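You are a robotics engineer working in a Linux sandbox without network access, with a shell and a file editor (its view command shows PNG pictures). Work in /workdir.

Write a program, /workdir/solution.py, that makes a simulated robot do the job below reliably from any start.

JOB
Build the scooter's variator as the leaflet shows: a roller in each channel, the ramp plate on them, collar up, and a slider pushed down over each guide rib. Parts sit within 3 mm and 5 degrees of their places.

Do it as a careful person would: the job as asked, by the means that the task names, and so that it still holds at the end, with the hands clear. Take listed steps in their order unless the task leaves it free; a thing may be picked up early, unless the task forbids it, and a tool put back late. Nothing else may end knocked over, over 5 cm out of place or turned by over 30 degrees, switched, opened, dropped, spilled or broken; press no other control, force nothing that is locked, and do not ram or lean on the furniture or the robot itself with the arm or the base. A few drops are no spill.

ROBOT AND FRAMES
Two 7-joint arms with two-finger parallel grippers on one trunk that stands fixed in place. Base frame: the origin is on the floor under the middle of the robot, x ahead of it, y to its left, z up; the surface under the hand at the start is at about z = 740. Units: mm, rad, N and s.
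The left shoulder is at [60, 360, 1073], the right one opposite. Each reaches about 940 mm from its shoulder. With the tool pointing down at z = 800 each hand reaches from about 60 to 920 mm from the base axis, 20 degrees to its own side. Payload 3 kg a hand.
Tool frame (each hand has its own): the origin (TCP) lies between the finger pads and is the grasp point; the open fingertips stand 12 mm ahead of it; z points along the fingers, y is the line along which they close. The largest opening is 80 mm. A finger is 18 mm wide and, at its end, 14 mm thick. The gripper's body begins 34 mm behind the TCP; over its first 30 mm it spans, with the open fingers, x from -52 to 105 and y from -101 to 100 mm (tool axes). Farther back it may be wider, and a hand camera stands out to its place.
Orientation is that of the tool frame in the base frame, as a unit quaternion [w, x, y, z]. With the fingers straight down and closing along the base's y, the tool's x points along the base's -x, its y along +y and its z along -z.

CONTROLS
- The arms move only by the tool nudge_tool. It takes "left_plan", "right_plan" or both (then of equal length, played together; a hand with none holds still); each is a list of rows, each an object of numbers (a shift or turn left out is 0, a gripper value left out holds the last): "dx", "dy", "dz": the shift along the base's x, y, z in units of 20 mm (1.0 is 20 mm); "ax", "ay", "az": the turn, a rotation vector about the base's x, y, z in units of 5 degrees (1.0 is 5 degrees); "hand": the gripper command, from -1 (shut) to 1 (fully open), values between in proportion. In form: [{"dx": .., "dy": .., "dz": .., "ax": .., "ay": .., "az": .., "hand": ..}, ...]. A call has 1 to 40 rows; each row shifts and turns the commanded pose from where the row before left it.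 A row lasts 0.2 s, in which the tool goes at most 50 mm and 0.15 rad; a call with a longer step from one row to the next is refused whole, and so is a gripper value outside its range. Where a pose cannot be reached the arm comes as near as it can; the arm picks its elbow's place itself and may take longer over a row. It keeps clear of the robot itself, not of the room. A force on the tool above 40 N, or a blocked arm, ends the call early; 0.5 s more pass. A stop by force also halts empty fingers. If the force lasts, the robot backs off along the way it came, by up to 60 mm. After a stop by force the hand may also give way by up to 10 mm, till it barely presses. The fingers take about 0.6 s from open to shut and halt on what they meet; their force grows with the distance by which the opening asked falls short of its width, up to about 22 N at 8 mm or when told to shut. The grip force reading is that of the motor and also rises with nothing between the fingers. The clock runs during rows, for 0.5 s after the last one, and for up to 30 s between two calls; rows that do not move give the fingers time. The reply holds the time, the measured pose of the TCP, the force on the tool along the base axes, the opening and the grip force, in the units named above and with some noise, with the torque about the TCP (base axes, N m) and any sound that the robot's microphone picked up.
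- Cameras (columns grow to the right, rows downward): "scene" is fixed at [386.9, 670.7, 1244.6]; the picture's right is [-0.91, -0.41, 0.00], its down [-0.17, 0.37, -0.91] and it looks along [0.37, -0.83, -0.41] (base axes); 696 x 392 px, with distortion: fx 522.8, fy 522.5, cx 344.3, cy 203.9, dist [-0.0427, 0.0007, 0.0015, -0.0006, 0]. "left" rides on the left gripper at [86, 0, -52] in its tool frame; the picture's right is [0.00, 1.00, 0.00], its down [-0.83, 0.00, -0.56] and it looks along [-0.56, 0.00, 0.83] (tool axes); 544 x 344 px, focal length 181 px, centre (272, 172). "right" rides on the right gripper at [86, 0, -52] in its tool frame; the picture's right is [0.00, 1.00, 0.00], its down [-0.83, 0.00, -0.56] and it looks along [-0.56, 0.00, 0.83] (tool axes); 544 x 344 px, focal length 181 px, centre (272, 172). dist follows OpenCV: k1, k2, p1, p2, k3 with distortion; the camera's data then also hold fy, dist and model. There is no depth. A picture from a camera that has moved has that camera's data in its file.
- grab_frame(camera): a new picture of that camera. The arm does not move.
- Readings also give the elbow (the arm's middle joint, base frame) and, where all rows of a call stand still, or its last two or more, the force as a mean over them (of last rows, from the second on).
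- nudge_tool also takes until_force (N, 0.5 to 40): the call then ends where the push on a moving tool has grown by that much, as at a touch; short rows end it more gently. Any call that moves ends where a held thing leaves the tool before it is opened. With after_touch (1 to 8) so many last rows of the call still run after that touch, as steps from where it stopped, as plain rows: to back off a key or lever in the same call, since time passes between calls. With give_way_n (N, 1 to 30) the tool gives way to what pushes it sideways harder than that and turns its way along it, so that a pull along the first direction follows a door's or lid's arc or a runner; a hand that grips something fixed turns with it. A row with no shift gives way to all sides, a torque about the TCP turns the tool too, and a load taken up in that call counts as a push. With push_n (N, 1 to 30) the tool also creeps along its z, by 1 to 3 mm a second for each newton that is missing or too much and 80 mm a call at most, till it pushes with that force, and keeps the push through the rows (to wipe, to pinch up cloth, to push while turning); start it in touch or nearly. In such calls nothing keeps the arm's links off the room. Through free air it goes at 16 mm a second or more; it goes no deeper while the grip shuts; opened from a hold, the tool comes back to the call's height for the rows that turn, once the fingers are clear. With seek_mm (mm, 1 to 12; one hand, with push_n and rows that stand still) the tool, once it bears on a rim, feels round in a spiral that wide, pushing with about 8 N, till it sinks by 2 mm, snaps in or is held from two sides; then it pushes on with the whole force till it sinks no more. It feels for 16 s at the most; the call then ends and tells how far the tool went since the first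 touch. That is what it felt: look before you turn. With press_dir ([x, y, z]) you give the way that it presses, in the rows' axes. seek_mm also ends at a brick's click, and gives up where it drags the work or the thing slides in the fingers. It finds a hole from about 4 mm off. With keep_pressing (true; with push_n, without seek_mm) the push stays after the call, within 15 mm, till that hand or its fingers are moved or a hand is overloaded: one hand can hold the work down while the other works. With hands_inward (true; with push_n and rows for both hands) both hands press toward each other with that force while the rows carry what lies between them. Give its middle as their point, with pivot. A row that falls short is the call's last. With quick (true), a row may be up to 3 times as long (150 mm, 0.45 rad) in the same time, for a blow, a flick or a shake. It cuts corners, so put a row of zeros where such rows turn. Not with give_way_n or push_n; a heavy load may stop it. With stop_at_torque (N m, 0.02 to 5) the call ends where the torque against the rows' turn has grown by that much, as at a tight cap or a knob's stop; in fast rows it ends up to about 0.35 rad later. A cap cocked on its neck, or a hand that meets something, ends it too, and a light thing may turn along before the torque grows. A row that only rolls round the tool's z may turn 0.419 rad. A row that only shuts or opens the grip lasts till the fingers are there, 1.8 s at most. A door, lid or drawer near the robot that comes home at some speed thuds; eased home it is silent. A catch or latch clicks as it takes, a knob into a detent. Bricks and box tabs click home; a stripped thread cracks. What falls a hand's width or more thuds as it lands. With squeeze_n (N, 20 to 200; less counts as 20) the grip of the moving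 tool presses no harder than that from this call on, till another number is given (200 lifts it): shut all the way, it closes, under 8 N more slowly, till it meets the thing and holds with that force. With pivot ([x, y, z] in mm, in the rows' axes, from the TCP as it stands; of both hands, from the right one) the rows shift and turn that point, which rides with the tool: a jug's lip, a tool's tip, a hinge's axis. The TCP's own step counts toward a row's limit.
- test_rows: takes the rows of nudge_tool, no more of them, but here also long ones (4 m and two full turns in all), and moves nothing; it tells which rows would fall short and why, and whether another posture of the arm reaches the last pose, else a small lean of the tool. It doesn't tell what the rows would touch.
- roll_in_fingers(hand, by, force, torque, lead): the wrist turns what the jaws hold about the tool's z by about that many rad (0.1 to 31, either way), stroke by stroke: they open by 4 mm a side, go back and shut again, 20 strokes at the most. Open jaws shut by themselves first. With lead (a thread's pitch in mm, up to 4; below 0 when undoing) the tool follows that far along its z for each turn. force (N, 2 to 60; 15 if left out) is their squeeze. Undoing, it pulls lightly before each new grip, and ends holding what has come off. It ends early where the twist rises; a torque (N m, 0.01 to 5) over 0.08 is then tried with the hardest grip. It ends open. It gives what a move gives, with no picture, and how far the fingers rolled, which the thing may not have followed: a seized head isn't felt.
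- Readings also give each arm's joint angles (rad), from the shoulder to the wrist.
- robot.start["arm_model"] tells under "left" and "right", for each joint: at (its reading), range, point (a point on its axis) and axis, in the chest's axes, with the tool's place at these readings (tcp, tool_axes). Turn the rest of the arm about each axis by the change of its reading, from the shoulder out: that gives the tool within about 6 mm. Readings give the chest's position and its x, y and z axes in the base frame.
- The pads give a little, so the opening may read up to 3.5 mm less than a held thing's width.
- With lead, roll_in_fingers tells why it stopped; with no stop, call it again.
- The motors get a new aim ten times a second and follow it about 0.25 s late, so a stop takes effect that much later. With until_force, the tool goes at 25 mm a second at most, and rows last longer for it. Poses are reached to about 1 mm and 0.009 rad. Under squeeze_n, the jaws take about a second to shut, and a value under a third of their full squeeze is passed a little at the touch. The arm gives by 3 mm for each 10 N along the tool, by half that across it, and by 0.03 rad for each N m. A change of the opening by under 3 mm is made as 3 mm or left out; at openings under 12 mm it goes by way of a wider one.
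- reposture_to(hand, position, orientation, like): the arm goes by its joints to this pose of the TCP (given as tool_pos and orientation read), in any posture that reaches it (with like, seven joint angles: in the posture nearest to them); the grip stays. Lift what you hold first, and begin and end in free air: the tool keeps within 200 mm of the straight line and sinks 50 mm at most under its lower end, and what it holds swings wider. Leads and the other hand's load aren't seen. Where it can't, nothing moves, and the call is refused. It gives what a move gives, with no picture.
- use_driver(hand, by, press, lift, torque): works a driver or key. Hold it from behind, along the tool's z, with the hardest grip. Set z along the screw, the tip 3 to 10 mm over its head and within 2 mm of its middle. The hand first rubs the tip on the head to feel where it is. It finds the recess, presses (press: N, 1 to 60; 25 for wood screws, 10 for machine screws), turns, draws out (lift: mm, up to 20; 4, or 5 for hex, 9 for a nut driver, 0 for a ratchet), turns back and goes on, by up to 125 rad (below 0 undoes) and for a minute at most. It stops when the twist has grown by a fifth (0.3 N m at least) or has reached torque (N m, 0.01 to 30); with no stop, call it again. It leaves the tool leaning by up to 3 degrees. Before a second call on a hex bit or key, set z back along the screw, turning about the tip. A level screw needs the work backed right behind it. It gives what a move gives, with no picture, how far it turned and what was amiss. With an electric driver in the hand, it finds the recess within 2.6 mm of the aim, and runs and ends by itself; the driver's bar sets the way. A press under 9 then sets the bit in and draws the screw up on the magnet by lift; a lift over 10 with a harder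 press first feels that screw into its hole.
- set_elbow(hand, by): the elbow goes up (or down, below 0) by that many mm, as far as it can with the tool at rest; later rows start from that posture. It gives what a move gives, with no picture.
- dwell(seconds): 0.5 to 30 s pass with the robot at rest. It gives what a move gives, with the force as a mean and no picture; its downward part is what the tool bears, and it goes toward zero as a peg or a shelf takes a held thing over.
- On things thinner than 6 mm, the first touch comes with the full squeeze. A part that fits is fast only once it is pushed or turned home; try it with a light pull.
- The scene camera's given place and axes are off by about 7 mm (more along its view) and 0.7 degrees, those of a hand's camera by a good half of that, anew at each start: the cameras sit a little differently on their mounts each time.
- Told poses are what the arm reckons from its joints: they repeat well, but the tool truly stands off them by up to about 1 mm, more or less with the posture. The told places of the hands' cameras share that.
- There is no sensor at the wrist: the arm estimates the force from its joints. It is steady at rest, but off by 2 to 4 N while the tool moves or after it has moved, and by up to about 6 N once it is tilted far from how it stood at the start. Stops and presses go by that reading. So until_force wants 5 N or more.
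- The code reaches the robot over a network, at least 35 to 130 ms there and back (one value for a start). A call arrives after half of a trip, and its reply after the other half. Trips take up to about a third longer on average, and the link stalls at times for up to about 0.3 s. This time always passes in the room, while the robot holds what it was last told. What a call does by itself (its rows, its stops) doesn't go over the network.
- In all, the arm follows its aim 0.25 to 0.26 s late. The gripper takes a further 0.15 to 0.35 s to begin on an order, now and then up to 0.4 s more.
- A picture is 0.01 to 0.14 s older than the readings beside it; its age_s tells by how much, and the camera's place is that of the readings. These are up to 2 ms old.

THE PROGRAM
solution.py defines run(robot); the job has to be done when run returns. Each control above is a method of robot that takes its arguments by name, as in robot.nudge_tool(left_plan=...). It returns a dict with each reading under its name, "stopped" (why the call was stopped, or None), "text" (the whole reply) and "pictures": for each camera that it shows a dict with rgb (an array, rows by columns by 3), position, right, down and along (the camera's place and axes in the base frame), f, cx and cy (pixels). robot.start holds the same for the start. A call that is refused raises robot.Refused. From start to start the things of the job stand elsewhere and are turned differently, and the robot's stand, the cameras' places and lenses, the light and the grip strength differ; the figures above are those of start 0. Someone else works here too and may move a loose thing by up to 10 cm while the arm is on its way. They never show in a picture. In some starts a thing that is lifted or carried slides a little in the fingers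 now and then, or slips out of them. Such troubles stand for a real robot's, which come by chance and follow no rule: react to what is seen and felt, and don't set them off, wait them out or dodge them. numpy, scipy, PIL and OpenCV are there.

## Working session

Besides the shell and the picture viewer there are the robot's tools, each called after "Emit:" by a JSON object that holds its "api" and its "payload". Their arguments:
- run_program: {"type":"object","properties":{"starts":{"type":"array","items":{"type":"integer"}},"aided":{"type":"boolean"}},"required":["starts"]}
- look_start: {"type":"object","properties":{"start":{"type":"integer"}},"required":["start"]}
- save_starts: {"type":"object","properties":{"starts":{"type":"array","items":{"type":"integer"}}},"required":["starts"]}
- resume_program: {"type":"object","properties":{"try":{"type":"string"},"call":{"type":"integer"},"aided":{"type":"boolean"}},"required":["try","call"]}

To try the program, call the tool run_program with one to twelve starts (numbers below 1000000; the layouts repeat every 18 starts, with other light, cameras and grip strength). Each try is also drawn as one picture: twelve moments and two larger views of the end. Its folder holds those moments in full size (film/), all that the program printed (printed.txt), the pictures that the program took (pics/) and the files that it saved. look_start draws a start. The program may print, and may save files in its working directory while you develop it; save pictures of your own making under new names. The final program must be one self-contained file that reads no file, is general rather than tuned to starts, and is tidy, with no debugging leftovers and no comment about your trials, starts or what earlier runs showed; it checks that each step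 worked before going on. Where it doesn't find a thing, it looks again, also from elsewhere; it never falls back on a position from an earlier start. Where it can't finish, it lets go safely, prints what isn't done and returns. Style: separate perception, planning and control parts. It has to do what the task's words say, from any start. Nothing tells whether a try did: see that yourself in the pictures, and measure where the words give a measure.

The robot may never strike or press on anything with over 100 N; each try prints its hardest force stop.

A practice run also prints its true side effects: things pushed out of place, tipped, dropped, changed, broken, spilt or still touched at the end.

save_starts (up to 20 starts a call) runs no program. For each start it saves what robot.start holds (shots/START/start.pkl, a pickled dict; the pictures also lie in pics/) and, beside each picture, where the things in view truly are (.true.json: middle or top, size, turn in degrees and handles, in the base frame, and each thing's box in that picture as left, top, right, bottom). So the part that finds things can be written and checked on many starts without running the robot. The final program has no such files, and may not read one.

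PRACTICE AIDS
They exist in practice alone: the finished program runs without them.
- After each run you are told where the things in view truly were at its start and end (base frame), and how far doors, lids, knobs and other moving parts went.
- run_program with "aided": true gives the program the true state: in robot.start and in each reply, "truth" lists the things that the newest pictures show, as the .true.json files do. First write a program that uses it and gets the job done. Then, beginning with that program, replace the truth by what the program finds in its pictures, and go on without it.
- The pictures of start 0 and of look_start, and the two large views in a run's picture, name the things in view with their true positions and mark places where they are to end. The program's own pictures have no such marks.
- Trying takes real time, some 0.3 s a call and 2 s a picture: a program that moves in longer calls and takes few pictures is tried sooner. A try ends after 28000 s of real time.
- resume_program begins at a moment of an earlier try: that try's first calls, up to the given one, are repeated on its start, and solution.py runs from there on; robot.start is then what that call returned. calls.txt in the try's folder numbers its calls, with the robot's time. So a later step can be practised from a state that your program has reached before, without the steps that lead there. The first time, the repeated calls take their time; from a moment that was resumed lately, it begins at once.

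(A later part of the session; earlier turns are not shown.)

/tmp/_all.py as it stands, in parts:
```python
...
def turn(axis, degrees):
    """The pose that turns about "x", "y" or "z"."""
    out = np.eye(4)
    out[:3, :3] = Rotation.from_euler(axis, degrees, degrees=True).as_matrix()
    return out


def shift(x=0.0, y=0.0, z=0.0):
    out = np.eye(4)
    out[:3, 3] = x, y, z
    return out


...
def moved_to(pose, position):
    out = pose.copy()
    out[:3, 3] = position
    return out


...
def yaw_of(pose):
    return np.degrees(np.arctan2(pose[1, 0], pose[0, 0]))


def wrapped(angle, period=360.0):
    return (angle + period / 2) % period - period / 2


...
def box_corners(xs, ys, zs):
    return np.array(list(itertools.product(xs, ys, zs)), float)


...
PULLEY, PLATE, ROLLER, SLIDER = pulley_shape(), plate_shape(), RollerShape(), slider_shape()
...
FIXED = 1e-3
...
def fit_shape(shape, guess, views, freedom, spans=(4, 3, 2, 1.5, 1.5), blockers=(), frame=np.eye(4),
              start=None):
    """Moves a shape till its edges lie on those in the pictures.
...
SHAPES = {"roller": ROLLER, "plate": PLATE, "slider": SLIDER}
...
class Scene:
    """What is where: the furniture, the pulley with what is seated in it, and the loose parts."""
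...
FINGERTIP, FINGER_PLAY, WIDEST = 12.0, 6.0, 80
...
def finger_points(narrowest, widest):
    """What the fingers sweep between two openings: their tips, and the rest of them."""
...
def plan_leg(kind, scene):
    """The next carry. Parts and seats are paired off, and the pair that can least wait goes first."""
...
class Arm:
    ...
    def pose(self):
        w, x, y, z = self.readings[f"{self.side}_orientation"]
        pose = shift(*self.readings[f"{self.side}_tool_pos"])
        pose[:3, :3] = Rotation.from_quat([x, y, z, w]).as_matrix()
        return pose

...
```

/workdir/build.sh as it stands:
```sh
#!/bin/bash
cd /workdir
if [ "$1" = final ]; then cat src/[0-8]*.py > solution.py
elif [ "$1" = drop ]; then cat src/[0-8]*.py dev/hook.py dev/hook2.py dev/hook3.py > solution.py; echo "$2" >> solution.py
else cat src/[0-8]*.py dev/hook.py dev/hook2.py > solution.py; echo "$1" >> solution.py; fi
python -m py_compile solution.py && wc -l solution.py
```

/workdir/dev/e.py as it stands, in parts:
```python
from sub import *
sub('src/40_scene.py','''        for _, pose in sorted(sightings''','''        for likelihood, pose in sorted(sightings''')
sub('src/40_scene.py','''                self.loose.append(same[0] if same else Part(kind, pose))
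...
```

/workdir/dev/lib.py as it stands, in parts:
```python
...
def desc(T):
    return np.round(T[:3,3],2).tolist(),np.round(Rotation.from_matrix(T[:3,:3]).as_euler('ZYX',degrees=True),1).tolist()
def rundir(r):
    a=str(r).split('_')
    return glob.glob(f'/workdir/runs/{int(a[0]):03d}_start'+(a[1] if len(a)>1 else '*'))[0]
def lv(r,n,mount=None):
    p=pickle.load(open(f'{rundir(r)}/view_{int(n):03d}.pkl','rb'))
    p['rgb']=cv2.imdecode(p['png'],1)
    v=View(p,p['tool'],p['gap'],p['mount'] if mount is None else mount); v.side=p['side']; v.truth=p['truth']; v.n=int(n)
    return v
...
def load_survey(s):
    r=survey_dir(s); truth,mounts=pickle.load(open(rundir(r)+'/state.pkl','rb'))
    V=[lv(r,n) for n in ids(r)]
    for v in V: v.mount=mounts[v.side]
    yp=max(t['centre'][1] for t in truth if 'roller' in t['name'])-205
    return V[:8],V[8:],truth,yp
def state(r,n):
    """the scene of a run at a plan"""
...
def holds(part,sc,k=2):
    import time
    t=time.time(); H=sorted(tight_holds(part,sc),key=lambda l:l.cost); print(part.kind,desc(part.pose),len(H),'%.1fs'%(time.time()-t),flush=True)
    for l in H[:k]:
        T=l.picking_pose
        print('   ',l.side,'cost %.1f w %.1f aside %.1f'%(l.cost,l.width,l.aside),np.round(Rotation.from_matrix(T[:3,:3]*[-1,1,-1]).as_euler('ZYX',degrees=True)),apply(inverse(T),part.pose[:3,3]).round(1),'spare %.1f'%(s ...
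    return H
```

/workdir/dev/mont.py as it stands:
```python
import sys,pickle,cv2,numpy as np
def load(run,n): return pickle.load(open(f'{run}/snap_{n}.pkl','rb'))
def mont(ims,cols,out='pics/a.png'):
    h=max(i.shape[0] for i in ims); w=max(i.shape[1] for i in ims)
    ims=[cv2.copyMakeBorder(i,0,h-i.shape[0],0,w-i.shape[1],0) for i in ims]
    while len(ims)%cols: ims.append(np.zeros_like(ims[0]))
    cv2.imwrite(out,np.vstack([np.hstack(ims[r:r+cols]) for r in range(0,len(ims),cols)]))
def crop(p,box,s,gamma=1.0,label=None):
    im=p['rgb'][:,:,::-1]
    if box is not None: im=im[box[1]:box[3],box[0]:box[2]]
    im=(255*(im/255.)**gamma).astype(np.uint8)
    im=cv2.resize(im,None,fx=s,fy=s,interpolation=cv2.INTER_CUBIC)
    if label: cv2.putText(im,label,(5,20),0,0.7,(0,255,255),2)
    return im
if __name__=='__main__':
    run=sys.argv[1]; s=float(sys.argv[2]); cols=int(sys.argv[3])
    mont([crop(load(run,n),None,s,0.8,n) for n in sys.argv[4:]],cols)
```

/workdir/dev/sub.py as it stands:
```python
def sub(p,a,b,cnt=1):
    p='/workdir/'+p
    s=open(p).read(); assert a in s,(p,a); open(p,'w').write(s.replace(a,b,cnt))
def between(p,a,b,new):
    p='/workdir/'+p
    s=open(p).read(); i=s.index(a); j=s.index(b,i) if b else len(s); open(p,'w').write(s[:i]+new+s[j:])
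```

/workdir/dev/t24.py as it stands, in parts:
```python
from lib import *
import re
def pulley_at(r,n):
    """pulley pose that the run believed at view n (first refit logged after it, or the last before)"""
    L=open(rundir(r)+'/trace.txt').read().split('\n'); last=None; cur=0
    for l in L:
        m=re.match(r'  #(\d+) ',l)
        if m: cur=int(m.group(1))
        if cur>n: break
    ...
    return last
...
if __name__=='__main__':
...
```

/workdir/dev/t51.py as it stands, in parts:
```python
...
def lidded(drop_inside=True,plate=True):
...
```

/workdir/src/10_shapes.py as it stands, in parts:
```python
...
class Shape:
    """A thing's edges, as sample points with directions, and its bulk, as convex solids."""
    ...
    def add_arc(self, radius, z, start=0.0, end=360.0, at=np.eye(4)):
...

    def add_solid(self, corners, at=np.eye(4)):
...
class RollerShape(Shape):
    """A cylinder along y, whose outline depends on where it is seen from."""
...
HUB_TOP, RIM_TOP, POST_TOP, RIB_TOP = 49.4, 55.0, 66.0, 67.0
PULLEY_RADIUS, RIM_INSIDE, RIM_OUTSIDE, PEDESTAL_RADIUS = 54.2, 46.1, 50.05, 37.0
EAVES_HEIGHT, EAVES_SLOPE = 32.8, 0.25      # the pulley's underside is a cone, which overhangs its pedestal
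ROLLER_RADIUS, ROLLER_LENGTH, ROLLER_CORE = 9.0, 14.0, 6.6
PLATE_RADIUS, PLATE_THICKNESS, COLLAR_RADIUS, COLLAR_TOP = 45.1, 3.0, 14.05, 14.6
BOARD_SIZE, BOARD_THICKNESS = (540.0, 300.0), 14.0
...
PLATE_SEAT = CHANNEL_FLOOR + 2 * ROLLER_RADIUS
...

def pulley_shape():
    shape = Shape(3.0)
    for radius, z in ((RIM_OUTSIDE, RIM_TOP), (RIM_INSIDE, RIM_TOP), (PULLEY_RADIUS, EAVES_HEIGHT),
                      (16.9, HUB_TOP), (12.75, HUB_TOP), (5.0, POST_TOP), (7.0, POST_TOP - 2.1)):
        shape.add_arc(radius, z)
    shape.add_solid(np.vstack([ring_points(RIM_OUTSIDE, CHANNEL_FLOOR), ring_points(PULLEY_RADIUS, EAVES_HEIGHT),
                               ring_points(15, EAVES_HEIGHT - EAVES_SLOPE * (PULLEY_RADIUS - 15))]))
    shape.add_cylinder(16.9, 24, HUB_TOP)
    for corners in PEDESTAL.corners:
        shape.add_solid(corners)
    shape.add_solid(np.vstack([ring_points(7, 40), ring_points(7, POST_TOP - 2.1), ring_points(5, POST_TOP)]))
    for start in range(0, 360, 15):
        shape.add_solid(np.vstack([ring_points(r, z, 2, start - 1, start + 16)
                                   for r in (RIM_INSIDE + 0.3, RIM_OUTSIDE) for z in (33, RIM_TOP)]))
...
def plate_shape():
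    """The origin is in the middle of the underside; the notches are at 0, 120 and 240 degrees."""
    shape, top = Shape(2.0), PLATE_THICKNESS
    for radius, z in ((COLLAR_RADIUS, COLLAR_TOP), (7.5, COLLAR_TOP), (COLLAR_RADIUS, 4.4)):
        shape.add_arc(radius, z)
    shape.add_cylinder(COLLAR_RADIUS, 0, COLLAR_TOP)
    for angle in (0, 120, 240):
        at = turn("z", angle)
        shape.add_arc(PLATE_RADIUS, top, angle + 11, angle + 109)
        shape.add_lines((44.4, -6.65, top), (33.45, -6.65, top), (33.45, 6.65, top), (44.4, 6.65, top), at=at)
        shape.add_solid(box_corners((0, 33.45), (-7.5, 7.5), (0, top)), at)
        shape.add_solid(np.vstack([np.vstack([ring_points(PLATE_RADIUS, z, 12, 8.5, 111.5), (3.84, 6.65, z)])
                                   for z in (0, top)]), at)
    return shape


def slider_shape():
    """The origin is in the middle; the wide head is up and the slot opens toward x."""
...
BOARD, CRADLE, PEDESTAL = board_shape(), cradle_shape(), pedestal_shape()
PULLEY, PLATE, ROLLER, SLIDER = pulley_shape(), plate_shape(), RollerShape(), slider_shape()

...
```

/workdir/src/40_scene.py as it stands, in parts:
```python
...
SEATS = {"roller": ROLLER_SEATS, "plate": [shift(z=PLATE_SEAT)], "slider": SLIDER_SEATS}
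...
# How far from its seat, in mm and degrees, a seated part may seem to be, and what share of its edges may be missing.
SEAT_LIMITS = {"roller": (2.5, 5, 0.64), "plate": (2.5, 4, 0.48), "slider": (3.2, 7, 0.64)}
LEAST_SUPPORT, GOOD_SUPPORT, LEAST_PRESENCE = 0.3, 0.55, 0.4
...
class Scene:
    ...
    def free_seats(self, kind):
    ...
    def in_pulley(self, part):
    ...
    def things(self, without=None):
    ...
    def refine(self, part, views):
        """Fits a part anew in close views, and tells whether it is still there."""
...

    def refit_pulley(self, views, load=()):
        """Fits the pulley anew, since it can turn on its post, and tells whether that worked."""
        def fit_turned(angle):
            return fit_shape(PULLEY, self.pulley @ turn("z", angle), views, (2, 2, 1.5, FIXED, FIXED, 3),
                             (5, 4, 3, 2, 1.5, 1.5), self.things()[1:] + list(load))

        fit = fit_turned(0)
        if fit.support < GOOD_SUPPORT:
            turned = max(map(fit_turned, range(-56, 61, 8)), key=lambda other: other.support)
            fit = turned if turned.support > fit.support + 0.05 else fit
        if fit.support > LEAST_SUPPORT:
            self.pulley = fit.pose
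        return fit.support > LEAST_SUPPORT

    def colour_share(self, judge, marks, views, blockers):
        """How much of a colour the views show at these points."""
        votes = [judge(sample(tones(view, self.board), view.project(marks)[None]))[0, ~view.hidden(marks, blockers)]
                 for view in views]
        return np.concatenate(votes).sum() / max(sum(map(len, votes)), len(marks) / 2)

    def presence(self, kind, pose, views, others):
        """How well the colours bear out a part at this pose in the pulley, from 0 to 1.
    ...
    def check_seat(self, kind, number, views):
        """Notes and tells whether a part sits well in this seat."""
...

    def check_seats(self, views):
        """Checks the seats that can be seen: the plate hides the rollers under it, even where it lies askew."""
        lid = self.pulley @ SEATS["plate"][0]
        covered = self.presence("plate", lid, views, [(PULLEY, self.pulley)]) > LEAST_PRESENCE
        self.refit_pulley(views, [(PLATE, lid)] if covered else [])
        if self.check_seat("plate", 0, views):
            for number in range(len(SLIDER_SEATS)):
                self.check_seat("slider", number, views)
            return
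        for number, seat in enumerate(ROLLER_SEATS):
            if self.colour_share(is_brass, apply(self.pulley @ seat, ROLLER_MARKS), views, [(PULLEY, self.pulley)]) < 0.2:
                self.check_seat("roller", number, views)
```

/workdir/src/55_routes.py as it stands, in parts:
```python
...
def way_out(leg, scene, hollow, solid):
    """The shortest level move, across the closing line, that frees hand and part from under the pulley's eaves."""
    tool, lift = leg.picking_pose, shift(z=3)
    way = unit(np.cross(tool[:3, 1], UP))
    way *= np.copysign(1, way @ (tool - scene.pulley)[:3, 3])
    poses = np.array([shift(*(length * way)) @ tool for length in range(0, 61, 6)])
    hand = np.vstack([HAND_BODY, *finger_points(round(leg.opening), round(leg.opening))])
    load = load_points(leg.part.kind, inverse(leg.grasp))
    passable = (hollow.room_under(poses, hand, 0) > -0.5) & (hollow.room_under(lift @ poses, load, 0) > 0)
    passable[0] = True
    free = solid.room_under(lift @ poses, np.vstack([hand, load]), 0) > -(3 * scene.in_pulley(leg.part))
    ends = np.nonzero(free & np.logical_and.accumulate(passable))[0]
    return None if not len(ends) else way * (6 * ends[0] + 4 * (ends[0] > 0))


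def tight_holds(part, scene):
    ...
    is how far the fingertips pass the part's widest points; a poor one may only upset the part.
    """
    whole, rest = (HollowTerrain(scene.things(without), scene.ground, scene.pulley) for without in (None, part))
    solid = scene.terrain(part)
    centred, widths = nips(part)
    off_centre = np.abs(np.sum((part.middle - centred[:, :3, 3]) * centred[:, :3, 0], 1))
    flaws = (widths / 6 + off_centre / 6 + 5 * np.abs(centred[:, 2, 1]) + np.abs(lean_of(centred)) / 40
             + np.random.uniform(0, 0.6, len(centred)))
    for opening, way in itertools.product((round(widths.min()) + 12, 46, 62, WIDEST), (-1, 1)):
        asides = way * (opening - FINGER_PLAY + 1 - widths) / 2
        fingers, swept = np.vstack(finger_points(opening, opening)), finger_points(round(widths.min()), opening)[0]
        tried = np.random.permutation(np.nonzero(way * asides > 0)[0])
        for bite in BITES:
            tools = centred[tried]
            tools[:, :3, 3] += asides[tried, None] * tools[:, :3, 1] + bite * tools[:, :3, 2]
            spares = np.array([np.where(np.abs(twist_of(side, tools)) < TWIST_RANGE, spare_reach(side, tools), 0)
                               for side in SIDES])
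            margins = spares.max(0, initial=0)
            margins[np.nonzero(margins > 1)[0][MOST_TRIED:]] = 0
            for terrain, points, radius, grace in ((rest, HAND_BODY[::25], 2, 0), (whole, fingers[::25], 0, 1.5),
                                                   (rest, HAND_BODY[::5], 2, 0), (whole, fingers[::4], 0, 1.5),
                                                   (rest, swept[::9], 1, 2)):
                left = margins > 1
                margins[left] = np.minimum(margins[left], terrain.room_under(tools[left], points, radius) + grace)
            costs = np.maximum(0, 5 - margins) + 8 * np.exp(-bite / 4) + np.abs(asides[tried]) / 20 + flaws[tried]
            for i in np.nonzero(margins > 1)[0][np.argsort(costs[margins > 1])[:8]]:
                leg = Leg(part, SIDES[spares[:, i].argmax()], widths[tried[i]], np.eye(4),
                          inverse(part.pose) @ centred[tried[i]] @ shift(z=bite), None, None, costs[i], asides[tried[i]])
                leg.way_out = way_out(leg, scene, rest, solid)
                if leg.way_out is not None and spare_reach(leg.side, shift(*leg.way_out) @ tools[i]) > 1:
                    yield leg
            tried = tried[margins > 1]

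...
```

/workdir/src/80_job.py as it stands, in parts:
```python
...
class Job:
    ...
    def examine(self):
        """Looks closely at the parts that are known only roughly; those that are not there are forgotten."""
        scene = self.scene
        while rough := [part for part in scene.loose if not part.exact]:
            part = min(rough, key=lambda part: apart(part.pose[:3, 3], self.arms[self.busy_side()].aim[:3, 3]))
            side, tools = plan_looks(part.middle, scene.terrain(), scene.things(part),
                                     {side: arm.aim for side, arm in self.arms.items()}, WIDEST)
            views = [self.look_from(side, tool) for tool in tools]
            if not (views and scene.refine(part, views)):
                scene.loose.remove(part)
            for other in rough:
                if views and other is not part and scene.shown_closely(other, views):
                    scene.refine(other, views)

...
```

```bash
cd /workdir/dev; cat > t55.py <<'E'
from t51 import *
import time
C=pickle.load(open('/tmp/c54.pkl','rb')); sh=lidded()
def refit(shape,g,V,b,mode):
    def best(starts,free,spans): return max((fit_shape(shape,g,V,free,spans,b,start=s) for s in starts),key=lambda f:f.support)
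    steps=(-3,0,3) if mode==0 else (-4,-2,0,2,4)
    f=best([shift(*o)@g for o in box_corners(steps,steps,[0])],(3,3,FIXED,FIXED,FIXED,10),(4,3,2))
    f=best([f.pose@turn('z',a) for a in range(-30,31,3)],(3,3,.7,FIXED,FIXED,20),(3,2,1.5))
    return fit_shape(shape,g,V,(3,3,.7,FIXED,FIXED,20),(2,1.5,1.5),b,start=f.pose)
mode=int(sys.argv[1])
rng=np.random.default_rng(1); E=[]; t=time.time()
for r,ns,P,lid,bl,o in C:
    V=[lv(r,n) for n in ns]; b=[(SHAPES[k],p) for k,p in bl]
    g=shift(*rng.normal(0,[1.2,1.2,.4]))@P@turn('z',rng.uniform(-9,9))
    f=refit(sh if lid else PULLEY,g,V,b,mode)
    E.append([*(f.pose-P)[:3,3],wrapped(yaw_of(f.pose)-yaw_of(P),120),f.support])
print(time.time()-t,len(C)); E=np.array(E); lid=np.array([c[3] for c in C])
for m in (lid,~lid):
    F=E[m]; print(m.sum(),'mean',F.mean(0).round(2),'sd',F.std(0).round(2),'max',np.abs(F).max(0).round(2),'minsup',np.sort(F[:,4])[:5].round(2),flush=True)
    for i in np.nonzero(m)[0][np.argsort(-np.abs(F[:,:4]).max(1))[:5]]: print('    ',C[i][0],C[i][1],E[i].round(2),C[i][5])
E
timeout 560 python -u t55.py 0 > /tmp/o0 & timeout 560 python -u t55.py 1 > /tmp/o1; wait; cat /tmp/o0 /tmp/o1
```

```text
193.3844084739685 148
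79 mean [ 0.   -0.23  0.17 -0.04  0.62] sd [0.52 0.88 0.51 0.49 0.07] max [1.06 1.77 1.25 1.73 0.79] minsup [0.42 0.49 0.5  0.51 0.52]
     22_29 [276] [ 0.61 -1.77  0.73 -0.42  0.62] [769.2, -51.8, 755.2, 60.5]
     29_8 [463, 467] [0.97 0.57 0.56 1.73 0.68] [768.2, -149.2, 750.0, 57.2]
     29_8 [273] [-1.06  1.72 -0.3  -0.41  0.64] [767.7, -149.0, 753.4, 57.7]
     29_7 [294] [-0.02 -1.63  0.32 -0.56  0.42] [769.7, -50.9, 754.9, 60.0]
     29_7 [359, 362] [ 0.56 -1.55  0.18 -0.27  0.62] [769.3, -51.7, 754.5, 59.6]
69 mean [ 0.1  -0.35  0.49 -0.05  0.62] sd [0.52 0.81 0.48 0.32 0.09] max [2.16 3.27 1.51 2.25 0.77] minsup [0.3  0.45 0.45 0.46 0.47]
     29_8 [97] [ 2.16 -3.27  0.57  2.25  0.3 ] [769.3, -150.0, 754.9, 60.0]
     29_7 [232, 235] [ 0.57 -1.6   0.45 -0.07  0.58] [769.6, -51.6, 754.4, 59.9]
     29_7 [225, 228] [ 0.63 -1.57  0.87 -0.05  0.58] [769.6, -51.6, 754.9, 59.9]
     22_29 [224] [ 0.53 -1.55  1.34  0.17  0.45] [769.5, -51.6, 755.2, 60.0]
     29_7 [138] [ 0.28 -1.4   1.51 -0.2   0.49] [769.3, -51.4, 755.6, 59.8]
293.47680163383484 148
79 mean [ 0.   -0.24  0.17 -0.07  0.62] sd [0.52 0.87 0.51 0.48 0.07] max [1.05 1.77 1.39 1.8  0.79] minsup [0.42 0.49 0.51 0.52 0.52]
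     22_29 [307, 310] [-0.71 -0.91 -0.52 -1.8   0.6 ] [768.1, -51.3, 753.7, 60.0]
     22_29 [276] [ 0.59 -1.77  0.77 -0.42  0.62] [769.2, -51.8, 755.2, 60.5]
     29_8 [463, 467] [0.97 0.57 0.56 1.73 0.68] [768.2, -149.2, 750.0, 57.2]
     29_8 [273] [-1.05  1.71 -0.28 -0.42  0.64] [767.7, -149.0, 753.4, 57.7]
     29_7 [294] [-0.01 -1.63  0.32 -0.57  0.42] [769.7, -50.9, 754.9, 60.0]
69 mean [ 0.07 -0.3   0.49 -0.08  0.62] sd [0.46 0.73 0.48 0.16 0.09] max [0.99 1.6  1.49 0.51 0.77] minsup [0.38 0.45 0.45 0.46 0.47]
     29_7 [232, 235] [ 0.57 -1.6   0.43 -0.07  0.58] [769.6, -51.6, 754.4, 59.9]
     29_7 [225, 228] [ 0.62 -1.57  0.87 -0.06  0.58] [769.6, -51.6, 754.9, 59.9]
     22_29 [224] [ 0.55 -1.56  1.27  0.09  0.45] [769.5, -51.6, 755.2, 60.0]
     22_29 [210, 213] [ 0.42 -1.5   1.2  -0.15  0.55] [769.4, -51.5, 755.2, 59.9]
     29_7 [138] [ 0.28 -1.39  1.49 -0.2   0.49] [769.3, -51.4, 755.6, 59.8]
```

```bash
cd /workdir/dev; cat > e1.py <<'E'
from sub import *
sub('src/10_shapes.py','''def pulley_shape():
    shape = Shape(3.0)
    for radius, z in ((RIM_OUTSIDE, RIM_TOP), (RIM_INSIDE, RIM_TOP), (PULLEY_RADIUS, EAVES_HEIGHT),
                      (16.9, HUB_TOP), (12.75, HUB_TOP), (5.0, POST_TOP), (7.0, POST_TOP - 2.1)):
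        shape.add_arc(radius, z)
''','''def pulley_shape(covered):
    """Once the plate covers the pulley, its bright edge outdoes the rim's inner one and serves in its stead."""
    shape = Shape(3.0)
    for radius, z in ((RIM_OUTSIDE, RIM_TOP), (PULLEY_RADIUS, EAVES_HEIGHT), (16.9, HUB_TOP), (12.75, HUB_TOP),
                      (5.0, POST_TOP), (7.0, POST_TOP - 2.1)):
        shape.add_arc(radius, z)
    if covered:
        for radius in (COLLAR_RADIUS, COLLAR_BORE):
            shape.add_arc(radius, PLATE_SEAT + COLLAR_TOP)
        for angle in (0, 120, 240):
            shape.add_arc(PLATE_RADIUS, PLATE_SEAT + PLATE_THICKNESS, angle + 17, angle + 103)
        for corners in PLATE.corners:
            shape.add_solid(corners, shift(z=PLATE_SEAT))
    else:
        shape.add_arc(RIM_INSIDE, RIM_TOP)
''')
sub('src/10_shapes.py','PLATE_RADIUS, PLATE_THICKNESS, COLLAR_RADIUS, COLLAR_TOP = 45.1, 3.0, 14.05, 14.6','PLATE_RADIUS, PLATE_THICKNESS, COLLAR_RADIUS, COLLAR_BORE, COLLAR_TOP = 45.1, 3.0, 14.05, 7.5, 14.6')
sub('src/10_shapes.py','(7.5, COLLAR_TOP), (COLLAR_RADIUS, 4.4)','(COLLAR_BORE, COLLAR_TOP), (COLLAR_RADIUS, 4.4)')
sub('src/10_shapes.py','PULLEY, PLATE, ROLLER, SLIDER = pulley_shape(), plate_shape(), RollerShape(), slider_shape()','PLATE, ROLLER, SLIDER = plate_shape(), RollerShape(), slider_shape()\nPULLEY, COVERED_PULLEY = pulley_shape(covered=False), pulley_shape(covered=True)')
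between('src/40_scene.py','    def refit_pulley(','    def colour_share','''    def refit_pulley(self, views, covered, load=()):
        """Fits the pulley anew, since it can turn on its post, and tells whether that worked."""
        last = moved_to(self.pulley, np.append(self.pulley[:2, 3], self.board[2, 3]))
        blockers = [thing for thing in self.things() if thing[0] not in (PULLEY, PLATE if covered else PULLEY)] + list(load)

        def best_fit(starts, rise, spans):
            return max((fit_shape(COVERED_PULLEY if covered else PULLEY, last, views, (3, 3, rise, FIXED, FIXED, 15),
                                  spans, blockers, start=start) for start in starts), key=lambda fit: fit.support)

        fit = best_fit([shift(x, y) @ last for x, y in itertools.product(range(-4, 5, 2), repeat=2)], FIXED, (4, 3, 2))
        fit = best_fit([fit.pose @ turn("z", angle) for angle in range(-30, 31, 3)], 0.7, (3, 2, 1.5))
        fit = best_fit([fit.pose], 0.7, (2, 1.5, 1.5))
        if fit.support > LEAST_SUPPORT:
            self.pulley = fit.pose
        return fit.support > LEAST_SUPPORT

''')
E
python e1.py; cd ..; cat dev/t22.py
```

```text
from t20 import *
import time
for s in map(int,sys.argv[1:]):
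    V,C,truth,yp=load_survey(s)
    sc=Scene(V); t=time.time(); sc.find_loose(V)
    errs=[]
    for tt in truth:
        k=[k for k in SEATS if k in tt['name']]
        if not k or 'variator' in tt['name']: continue
        d=min([apart(p.pose[:3,3],tt['centre']) for p in sc.parts(k[-1] if 'slider' in k else k[0])] or [99])
        errs.append(round(d,1))
    print(s,len(sc.loose),errs,'%.0fs'%(time.time()-t),flush=True)
```

```bash
cd /workdir; grep -c "refit_pulley" runs/*/trace.txt | grep -v ":0"; grep -n "refit_pulley False\|is stuck" runs/*/trace.txt | cut -c1-200; cd dev; cat > t56.py <<'E'
from lib import *
for s in range(18):
    V,C,truth,yp=load_survey(s); sc=Scene(V); print(s,sc.board[2,3].round(2),sc.pulley[2,3].round(2),flush=True)
E
timeout 560 python -u t56.py
```

```text
runs/015_start0/trace.txt:37
runs/016_start0/trace.txt:18
runs/016_start3/trace.txt:3
runs/018_start3/trace.txt:8
runs/019_start3/trace.txt:7
runs/020_start3/trace.txt:32
runs/021_start3/trace.txt:15
runs/022_start23/trace.txt:21
runs/022_start28/trace.txt:13
runs/022_start29/trace.txt:23
runs/022_start34/trace.txt:13
runs/023_start28/trace.txt:4
runs/024_start28/trace.txt:8
runs/026_start28/trace.txt:22
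runs/029_start13/trace.txt:16
runs/029_start17/trace.txt:25
runs/029_start7/trace.txt:18
runs/029_start8/trace.txt:23
runs/020_start3/trace.txt:238:refit_pulley False ([769.2, -50.0, 755.5], [61.6, -0.0, -0.0]) sup 0.09 (2.0s)
runs/022_start29/trace.txt:548:!! assemble the slider is stuck
runs/029_start17/trace.txt:576:!! assemble the plate is stuck
runs/029_start17/trace.txt:680:!! assemble the plate is stuck
runs/029_start17/trace.txt:687:refit_pulley False ([769.5, -48.3, 747.7], [61.6, -0.0, -0.0]) sup 0.25 (2.3s)
runs/029_start17/trace.txt:790:!! assemble the plate is stuck
runs/029_start7/trace.txt:593:!! assemble the plate is stuck
runs/029_start8/trace.txt:606:!! assemble the plate is stuck
runs/029_start8/trace.txt:622:refit_pulley False ([767.8, -149.3, 749.5], [56.5, -0.0, -0.0]) sup 0.09 (2.3s)
runs/029_start8/trace.txt:658:refit_pulley False ([767.8, -149.3, 749.5], [56.5, -0.0, -0.0]) sup 0.09 (2.7s)
runs/029_start8/trace.txt:695:refit_pulley False ([767.8, -149.3, 749.5], [56.5, -0.0, -0.0]) sup 0.09 (2.6s)
0 753.89 754.67
1 754.01 754.79
2 753.21 753.75
3 753.4 754.27
4 753.97 754.8
5 753.51 754.09
6 754.11 754.8
7 754.35 754.74
8 752.78 753.55
9 753.59 754.08
10 754.36 754.96
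11 753.44 754.37
12 753.94 754.6
13 753.78 754.5
14 754.26 755.03
15 753.6 754.2
16 754.55 755.35
17 754.42 755.08
```

```bash
cd /workdir; sed -n 222,245p runs/020_start3/trace.txt | cut -c1-220; grep -n "sight_pulley\|refit_pulley" src/*.py
```

```text
  #209 look left [799.8 149.3 807.2] roll -90 lean 0 gap 20.5
confirm True ([801.0, 152.5, 769.4], [90.2, -0.0, 0.0]) sup 0.69 
  #210 t1321.0 l n3 d[1.1, -2.0, -10.8]  {'until_force': 8} -> [800.8, 147.5, 796.9] F[0.6, 0.2, 0.5] gap 20.5 0.0  
  #211 t1322.8 l n6 d[0.0, 0.0, -14.0]  {'until_force': 8} -> [800.9, 147.1, 782.6] F[-0.5, -0.7, -0.8] gap 20.5 0.1  
  #212 t1324.4 l n3 d[0.0, 0.0, 0.0] [0.0]  -> [800.9, 147.2, 782.4] F[-0.7, 0.0, -0.6] gap 13.2 28.9  
grip found ([801.0, 152.5, 769.4], [90.2, -0.0, 0.0]) held ([5.4, 0.0, 13.0], [0.0, 0.0, 180.0]) plan [5.0, 0.0, 13.0] 
  #213 t1326.4 l n7 d[0.0, 0.0, 15.0]   -> [801.2, 147.3, 797.9] F[1.3, 0.5, 0.1] gap 13.2 29.3  
  #214 t1330.1 l n15 d[-46.9, -169.8, 46.6] [21.2]  -> [757.9, -16.3, 849.9] F[2.5, 11.6, 7.3] gap 23.1 5.7  
** dropped roller about [759.  -5. 842.]
!! aim_at_seat dropped on purpose
!! assemble dropped on purpose
  #215 t1332.7 l n10 d[0.0, 0.0, 25.0]   -> [754.3, -22.4, 869.9] F[0.1, -0.3, 1.6] gap 21.1 0.0  
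  #216 t1337.8 l n19 d[-34.5, -49.1, -27.4] [80.0]  -> [719.5, -71.0, 842.5] F[0.1, 0.7, -2.5] gap 79.6 0.2  
  #218 look left [719.6 -70.9 842.5] roll -135 lean -15 gap 79.6
  #219 t1341.1 l n7 d[1.0, -35.2, -11.1]   -> [721.4, -106.2, 831.3] F[3.0, 0.0, 1.0] gap 79.6 0.0  
  #221 look left [ 721.  -106.4  831.3] roll -150 lean -25 gap 79.6
refit_pulley False ([769.2, -50.0, 755.5], [61.6, -0.0, -0.0]) sup 0.09 (2.0s)
fit_in_seat plate 0 ([-0.0, -0.4, -0.6], [-2.5, -0.8, -0.3]) sup 0.10 len 188 col 0.00 
fit_in_seat roller 0 ([-0.2, 0.2, 0.0], [0.7, 0.0, -0.3]) sup 0.01 len 4 col 0.00 
fit_in_seat roller 1 ([0.1, -0.1, -0.0], [0.2, -0.0, -0.3]) sup 0.07 len 16 col 0.00 
fit_in_seat roller 2 ([-0.1, 0.2, -0.0], [-0.1, 0.0, -0.5]) sup 0.09 len 18 col 0.00 
fit_in_seat roller 3 ([-1.0, 0.4, -0.2], [0.4, -0.0, 0.1]) sup 0.16 len 38 col 0.00 
fit_in_seat roller 4 ([0.1, -0.7, -0.1], [0.7, -0.0, 0.6]) sup 0.11 len 28 col 0.56 
fit_in_seat roller 5 ([0.2, -1.0, -0.0], [2.4, -0.1, 1.4]) sup 0.13 len 36 col 0.00 
src/40_scene.py:309:    def refit_pulley(self, views, covered, load=()):
src/40_scene.py:368:        self.refit_pulley(views, [(PLATE, lid)] if covered else [])
src/80_job.py:145:        if arm.rise(height, step=3, until_force=7) or (over_pulley and not self.sight_pulley(arm)):
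src/80_job.py:150:    def sight_pulley(self, arm):
src/80_job.py:153:        return self.scene.refit_pulley([view], [(SHAPES[arm.load.kind], view.tool @ arm.load.held)])
src/80_job.py:172:        if not self.sight_pulley(arm):
```

```bash
cd /workdir/dev; cat > e2.py <<'E'
from sub import *
sub('src/40_scene.py','''        blockers = [thing for thing in self.things() if thing[0] not in (PULLEY, PLATE if covered else PULLEY)] + list(load)
''','''        blockers = [thing for thing in self.things()[1:] if not (covered and thing[0] is PLATE)] + list(load)
''')
sub('src/40_scene.py','''        lid = self.pulley @ SEATS["plate"][0]
        covered = self.presence("plate", lid, views, [(PULLEY, self.pulley)]) > LEAST_PRESENCE
        self.refit_pulley(views, [(PLATE, lid)] if covered else [])
        if self.check_seat("plate", 0, views):
''','''        lid = self.pulley @ SEATS["plate"][0]
        self.refit_pulley(views, self.presence("plate", lid, views, [(PULLEY, self.pulley)]) > LEAST_PRESENCE)
        if any(kind == "slider" for kind, _ in self.seated) or self.check_seat("plate", 0, views):
''')
sub('src/40_scene.py','"""Checks the seats that can be seen: the plate hides the rollers under it, even where it lies askew."""','"""Checks the seats that matter: a slider holds the plate in place, and the plate hides the rollers under it."""')
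sub('src/40_scene.py','"roller": (2.5, 5, 0.64)','"roller": (2.5, 10, 0.64)')
sub('src/80_job.py','''        return self.scene.refit_pulley([view], [(SHAPES[arm.load.kind], view.tool @ arm.load.held)])''','''        return self.scene.refit_pulley([view], not self.scene.free_seats("plate"),
                                       [(SHAPES[arm.load.kind], view.tool @ arm.load.held)])''')
sub('src/80_job.py','''            if not (views and scene.refine(part, views)):
                scene.loose.remove(part)
''','''            if not (views and scene.refine(part, views)) or scene.proves_seated(part, views):
                scene.loose.remove(part)
''')
sub('src/40_scene.py','''    def check_seats(self''','''    def proves_seated(self, part, views):
        """Whether a plate that was taken for loose sits well in the pulley after all."""
        return (part.kind == "plate" and self.in_pulley(part) and self.refit_pulley(views, covered=True)
                and self.check_seat("plate", 0, views))

    def check_seats(self''')
sub('src/55_routes.py','''    tool, lift = leg.picking_pose, shift(z=3)
''','''    if scene.in_pulley(leg.part):
        return np.zeros(3)
    tool, lift = leg.picking_pose, shift(z=3)
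''')
sub('src/55_routes.py','0) > -(3 * scene.in_pulley(leg.part))','0) > 0')
sub('src/55_routes.py','''    for opening, way in itertools.product((round(widths.min()) + 12, 46, 62, WIDEST), (-1, 1)):''','''    narrowest, sweep_cost = round(widths.min()), 0.5 if scene.in_pulley(part) else 0.05
    for opening, way in itertools.product((narrowest + 7, narrowest + 12, 46, 62, WIDEST), (-1, 1)):''')
sub('src/55_routes.py','finger_points(round(widths.min()), opening)[0]','finger_points(narrowest, opening)[0]')
sub('src/55_routes.py','+ np.abs(asides[tried]) / 20 + flaws','+ sweep_cost * np.abs(asides[tried]) + flaws')
E
python e2.py; cat > t57.py <<'E'
from lib import *
C=pickle.load(open('/tmp/c54.pkl','rb'))
V,_,truth,yp=load_survey(0); sc=Scene(V); sc.board[2,3]=753.9
import lib
_f=fit_shape; last=[0]
def ff(*a,**k): last[0]=_f(*a,**k); return last[0]
lib.fit_shape=ff
rng=np.random.default_rng(int(sys.argv[1]))
for lift in ((0,15),(8,))[int(sys.argv[1])]:
  S=[]
  for r,ns,P,lid,bl,o in C:
    if len(ns)>1: continue
    v=lv(r,ns[0]); v.tool=shift(z=lift)@v.tool
    sc.pulley=shift(*rng.normal(0,[1,1,.4]))@P; sc.seated={}
    sc.refit_pulley([v],lid,[(SHAPES[k],shift(z=lift)@p) for k,p in bl]); S.append(last[0].support)
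  print(lift,np.sort(S).round(2),flush=True)
E
timeout 560 python -u t57.py 0 > /tmp/o0 & timeout 560 python -u t57.py 1 > /tmp/o1; wait; cat /tmp/o0 /tmp/o1
```

```text
0 [0.31 0.42 0.44 0.45 0.46 0.47 0.48 0.49 0.49 0.49 0.51 0.52 0.52 0.52
 0.53 0.53 0.53 0.53 0.54 0.55 0.55 0.55 0.55 0.56 0.56 0.57 0.57 0.57
 0.58 0.59 0.59 0.6  0.6  0.6  0.61 0.61 0.61 0.61 0.61 0.61 0.62 0.62
 0.63 0.63 0.63 0.64 0.64 0.64 0.66 0.66 0.66 0.67 0.67 0.67 0.68 0.68
 0.68 0.69 0.69 0.69 0.69 0.7  0.7  0.7  0.71 0.71 0.71 0.72 0.73 0.73
 0.74 0.74 0.75 0.75 0.75 0.77 0.77 0.77 0.78]
15 [0.08 0.12 0.14 0.15 0.15 0.15 0.16 0.16 0.16 0.17 0.17 0.17 0.18 0.18
 0.18 0.18 0.19 0.19 0.19 0.19 0.2  0.2  0.2  0.2  0.21 0.21 0.21 0.21
 0.21 0.22 0.22 0.22 0.23 0.23 0.23 0.23 0.23 0.24 0.24 0.24 0.24 0.24
 0.24 0.24 0.25 0.25 0.25 0.25 0.25 0.25 0.25 0.25 0.26 0.26 0.26 0.26
 0.26 0.26 0.26 0.26 0.27 0.27 0.27 0.27 0.27 0.27 0.29 0.29 0.29 0.29
 0.29 0.3  0.3  0.32 0.35 0.36 0.37 0.38 0.38]
8 [0.1  0.13 0.18 0.18 0.19 0.2  0.21 0.21 0.22 0.22 0.22 0.23 0.23 0.23
 0.23 0.24 0.24 0.25 0.25 0.25 0.25 0.25 0.26 0.26 0.27 0.27 0.28 0.29
 0.29 0.29 0.3  0.3  0.3  0.3  0.3  0.31 0.32 0.32 0.32 0.32 0.32 0.32
 0.32 0.32 0.33 0.33 0.33 0.33 0.34 0.34 0.34 0.34 0.34 0.34 0.35 0.36
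 0.36 0.37 0.37 0.37 0.37 0.38 0.38 0.39 0.39 0.39 0.39 0.41 0.41 0.42
 0.42 0.42 0.43 0.46 0.46 0.46 0.47 0.48 0.49]
```

```bash
cd /workdir/dev; ls ../runs/029_start13/state*; cat > t58.py <<'E'
from lib import *
f=sorted(glob.glob(rundir('29_13')+'/state_*'))[-1]; sc=state('29_13',int(f[-7:-4])); sc.pulley[2,3]=754.3
for p in sc.loose:
    if p.kind=='plate': holds(p,sc,4)
l=plan_leg('plate',sc); print(l.side,l.aside,l.width,desc(l.target))
E
timeout 560 python -u t58.py; cd ..; ./build.sh pass
```

```text
../runs/029_start13/state_083.pkl
../runs/029_start13/state_107.pkl
../runs/029_start13/state_124.pkl
../runs/029_start13/state_143.pkl
../runs/029_start13/state_161.pkl
../runs/029_start13/state_178.pkl
../runs/029_start13/state_198.pkl
../runs/029_start13/state_225.pkl
../runs/029_start13/state_252.pkl
../runs/029_start13/state_364.pkl
../runs/029_start13/state_398.pkl
../runs/029_start13/state_434.pkl
../runs/029_start13/state_470.pkl
plate ([769.34, -100.6, 806.95], [54.9, 0.0, -0.0]) 384 40.8s
    right cost 6.3 w 27.9 aside -1.1 [-12.   0.   0.] [-0.   1.1 18.6] spare 51.4 [0. 0. 0.]
    right cost 6.3 w 28.1 aside -1.0 [-81.   0.   0.] [-0.   1.  18.6] spare 51.8 [0. 0. 0.]
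    right cost 6.3 w 28.1 aside 1.0 [-18.   0.   0.] [-0.  -1.  18.6] spare 50.3 [0. 0. 0.]
    right cost 6.3 w 28.0 aside -1.0 [-150.    0.    0.] [-0.   1.  18.6] spare 51.1 [0. 0. 0.]
right 0.951658470597124 28.096683058805752 ([668.51, -60.39, 753.91], [54.9, 0.0, -0.0])
2088 solution.py
```

Emit:
{"api": "run_program", "payload": {"starts": [7,8,13,17], "aided": true}}

```text
start 7: the program ran to its end; ended at 634 s after 338 calls; force stops 0; side effects: none; picture: runs/030_start7/film.png
truly, at the start (base frame, mm): roller weight middle [799.0, 155.0, 768.0], turned -90.0 degrees; roller weight middle [799.0, 100.0, 768.0], turned -90.0 degrees; roller weight middle [799.0, 45.0, 768.0], turned -90.0 degrees; roller weight middle [719.0, 155.0, 768.0], turned -90.0 degrees; roller weight middle [719.0, 100.0, 768.0], turned -90.0 degrees; roller weight middle [719.0, 45.0, 768.0], turned -90.0 degrees; ramp plate middle [804.0, -215.0, 771.0], turned -50.0 degrees; guide slider middle [630.0, -305.0, 762.0], turned -102.0 degrees; guide slider middle [890.0, -214.0, 762.0], turned -31.0 degrees; guide slider middle [575.0, -68.0, 746.0], turned -12.0 degrees; variator pulley middle [769.0, -50.0, 799.0], turned -90.0 degrees; variator board middle [744.0, -50.0, 780.0], turned -90.0 degrees
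truly, at the end (base frame, mm): roller weight middle [747.0, -36.0, 798.0], turned -31.0 degrees; roller weight middle [746.0, -62.0, 798.0], turned -151.0 degrees; roller weight middle [792.0, -63.0, 798.0], turned 148.0 degrees; roller weight middle [792.0, -37.0, 798.0], turned -151.0 degrees; roller weight middle [769.0, -24.0, 798.0], turned -91.0 degrees; roller weight middle [769.0, -77.0, 798.0], turned -91.0 degrees; ramp plate middle [769.0, -50.0, 814.0], turned 149.0 degrees; guide slider middle [732.0, -49.0, 810.0], turned 179.0 degrees; guide slider middle [789.0, -17.0, 810.0], turned 60.0 degrees; guide slider middle [787.0, -82.0, 810.0], turned -61.0 degrees
The variator is built.
calls 338 real 648 cpu 78

start 8: the program ran to its end; ended at 1082 s after 548 calls; force stops 0; side effects: none; picture: runs/030_start8/film.png
truly, at the start (base frame, mm): roller weight middle [799.0, 55.0, 768.0], turned -90.0 degrees; roller weight middle [799.0, 0.0, 768.0], turned -90.0 degrees; roller weight middle [799.0, -55.0, 768.0], turned -90.0 degrees; roller weight middle [719.0, 55.0, 768.0], turned -90.0 degrees; roller weight middle [719.0, 0.0, 768.0], turned -90.0 degrees; roller weight middle [719.0, -55.0, 768.0], turned -90.0 degrees; ramp plate middle [804.0, -315.0, 771.0], turned -50.0 degrees; guide slider middle [564.0, -408.0, 748.0], turned 108.0 degrees; guide slider middle [710.0, -410.0, 762.0], turned -64.0 degrees; guide slider middle [670.0, -24.0, 762.0], turned 154.0 degrees
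truly, at the end (base frame, mm): roller weight middle [745.0, -163.0, 798.0], turned -150.0 degrees; ramp plate middle [768.0, -150.0, 814.0], turned -91.0 degrees; guide slider middle [786.0, -183.0, 810.0], turned -62.0 degrees; guide slider middle [788.0, -117.0, 810.0], turned 59.0 degrees; guide slider middle [729.0, -150.0, 810.0], turned 179.0 degrees
Setback: the pulley does not show as it should.
Setback: the roller does not sit in its place.
Setback: the hand touched something on its way down to the roller.
The variator is built.
calls 548 real 1080 cpu 166

start 13: the program ran to its end; ended at 977 s after 489 calls; force stops 0; side effects: none; picture: runs/030_start13/film.png
truly, at the start (base frame, mm): roller weight middle [799.0, 105.0, 768.0], turned -90.0 degrees; roller weight middle [799.0, 50.0, 768.0], turned -90.0 degrees; roller weight middle [799.0, -5.0, 768.0], turned -90.0 degrees; roller weight middle [719.0, 105.0, 768.0], turned -90.0 degrees; roller weight middle [719.0, 50.0, 768.0], turned -90.0 degrees; roller weight middle [719.0, -5.0, 768.0], turned -90.0 degrees; ramp plate middle [804.0, -265.0, 771.0], turned -50.0 degrees; guide slider middle [622.0, 21.0, 762.0], turned -105.0 degrees; guide slider middle [631.0, -74.0, 762.0], turned 100.0 degrees; guide slider middle [909.0, -231.0, 746.0], turned -135.0 degrees; variator pulley middle [769.0, -100.0, 799.0], turned -90.0 degrees; variator board middle [744.0, -100.0, 780.0], turned -90.0 degrees
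truly, at the end (base frame, mm): ramp plate middle [769.0, -100.0, 814.0], turned -89.0 degrees; guide slider middle [788.0, -132.0, 810.0], turned -59.0 degrees; guide slider middle [730.0, -101.0, 810.0], turned -179.0 degrees; guide slider middle [787.0, -67.0, 810.0], turned 62.0 degrees
Setback: the roller slipped out of the fingers.
Setback: the plate slipped out of the fingers.
The variator is built.
calls 489 real 988 cpu 140

start 17: the program ran to its end; ended at 1270 s after 592 calls; force stops 0; side effects: none; picture: runs/030_start17/film.png
truly, at the start (base frame, mm): roller weight middle [799.0, 155.0, 768.0], turned -90.0 degrees; roller weight middle [799.0, 100.0, 768.0], turned -90.0 degrees; roller weight middle [799.0, 45.0, 768.0], turned -90.0 degrees; roller weight middle [719.0, 155.0, 768.0], turned -90.0 degrees; roller weight middle [719.0, 100.0, 768.0], turned -90.0 degrees; roller weight middle [719.0, 45.0, 768.0], turned -90.0 degrees; ramp plate middle [804.0, -215.0, 771.0], turned -50.0 degrees; guide slider middle [601.0, -79.0, 762.0], turned 143.0 degrees; guide slider middle [639.0, -17.0, 762.0], turned 67.0 degrees; guide slider middle [586.0, 21.0, 748.0], turned 176.0 degrees
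truly, at the end (base frame, mm): ramp plate middle [769.0, -50.0, 814.0], turned -90.0 degrees; guide slider middle [788.0, -83.0, 810.0], turned -61.0 degrees; guide slider middle [731.0, -50.0, 810.0], turned 179.0 degrees; guide slider middle [788.0, -17.0, 810.0], turned 61.0 degrees
Setback: the slider is no longer where it was.
Setback: the slider slipped out of the fingers.
The variator is built.
calls 592 real 1311 cpu 240
```

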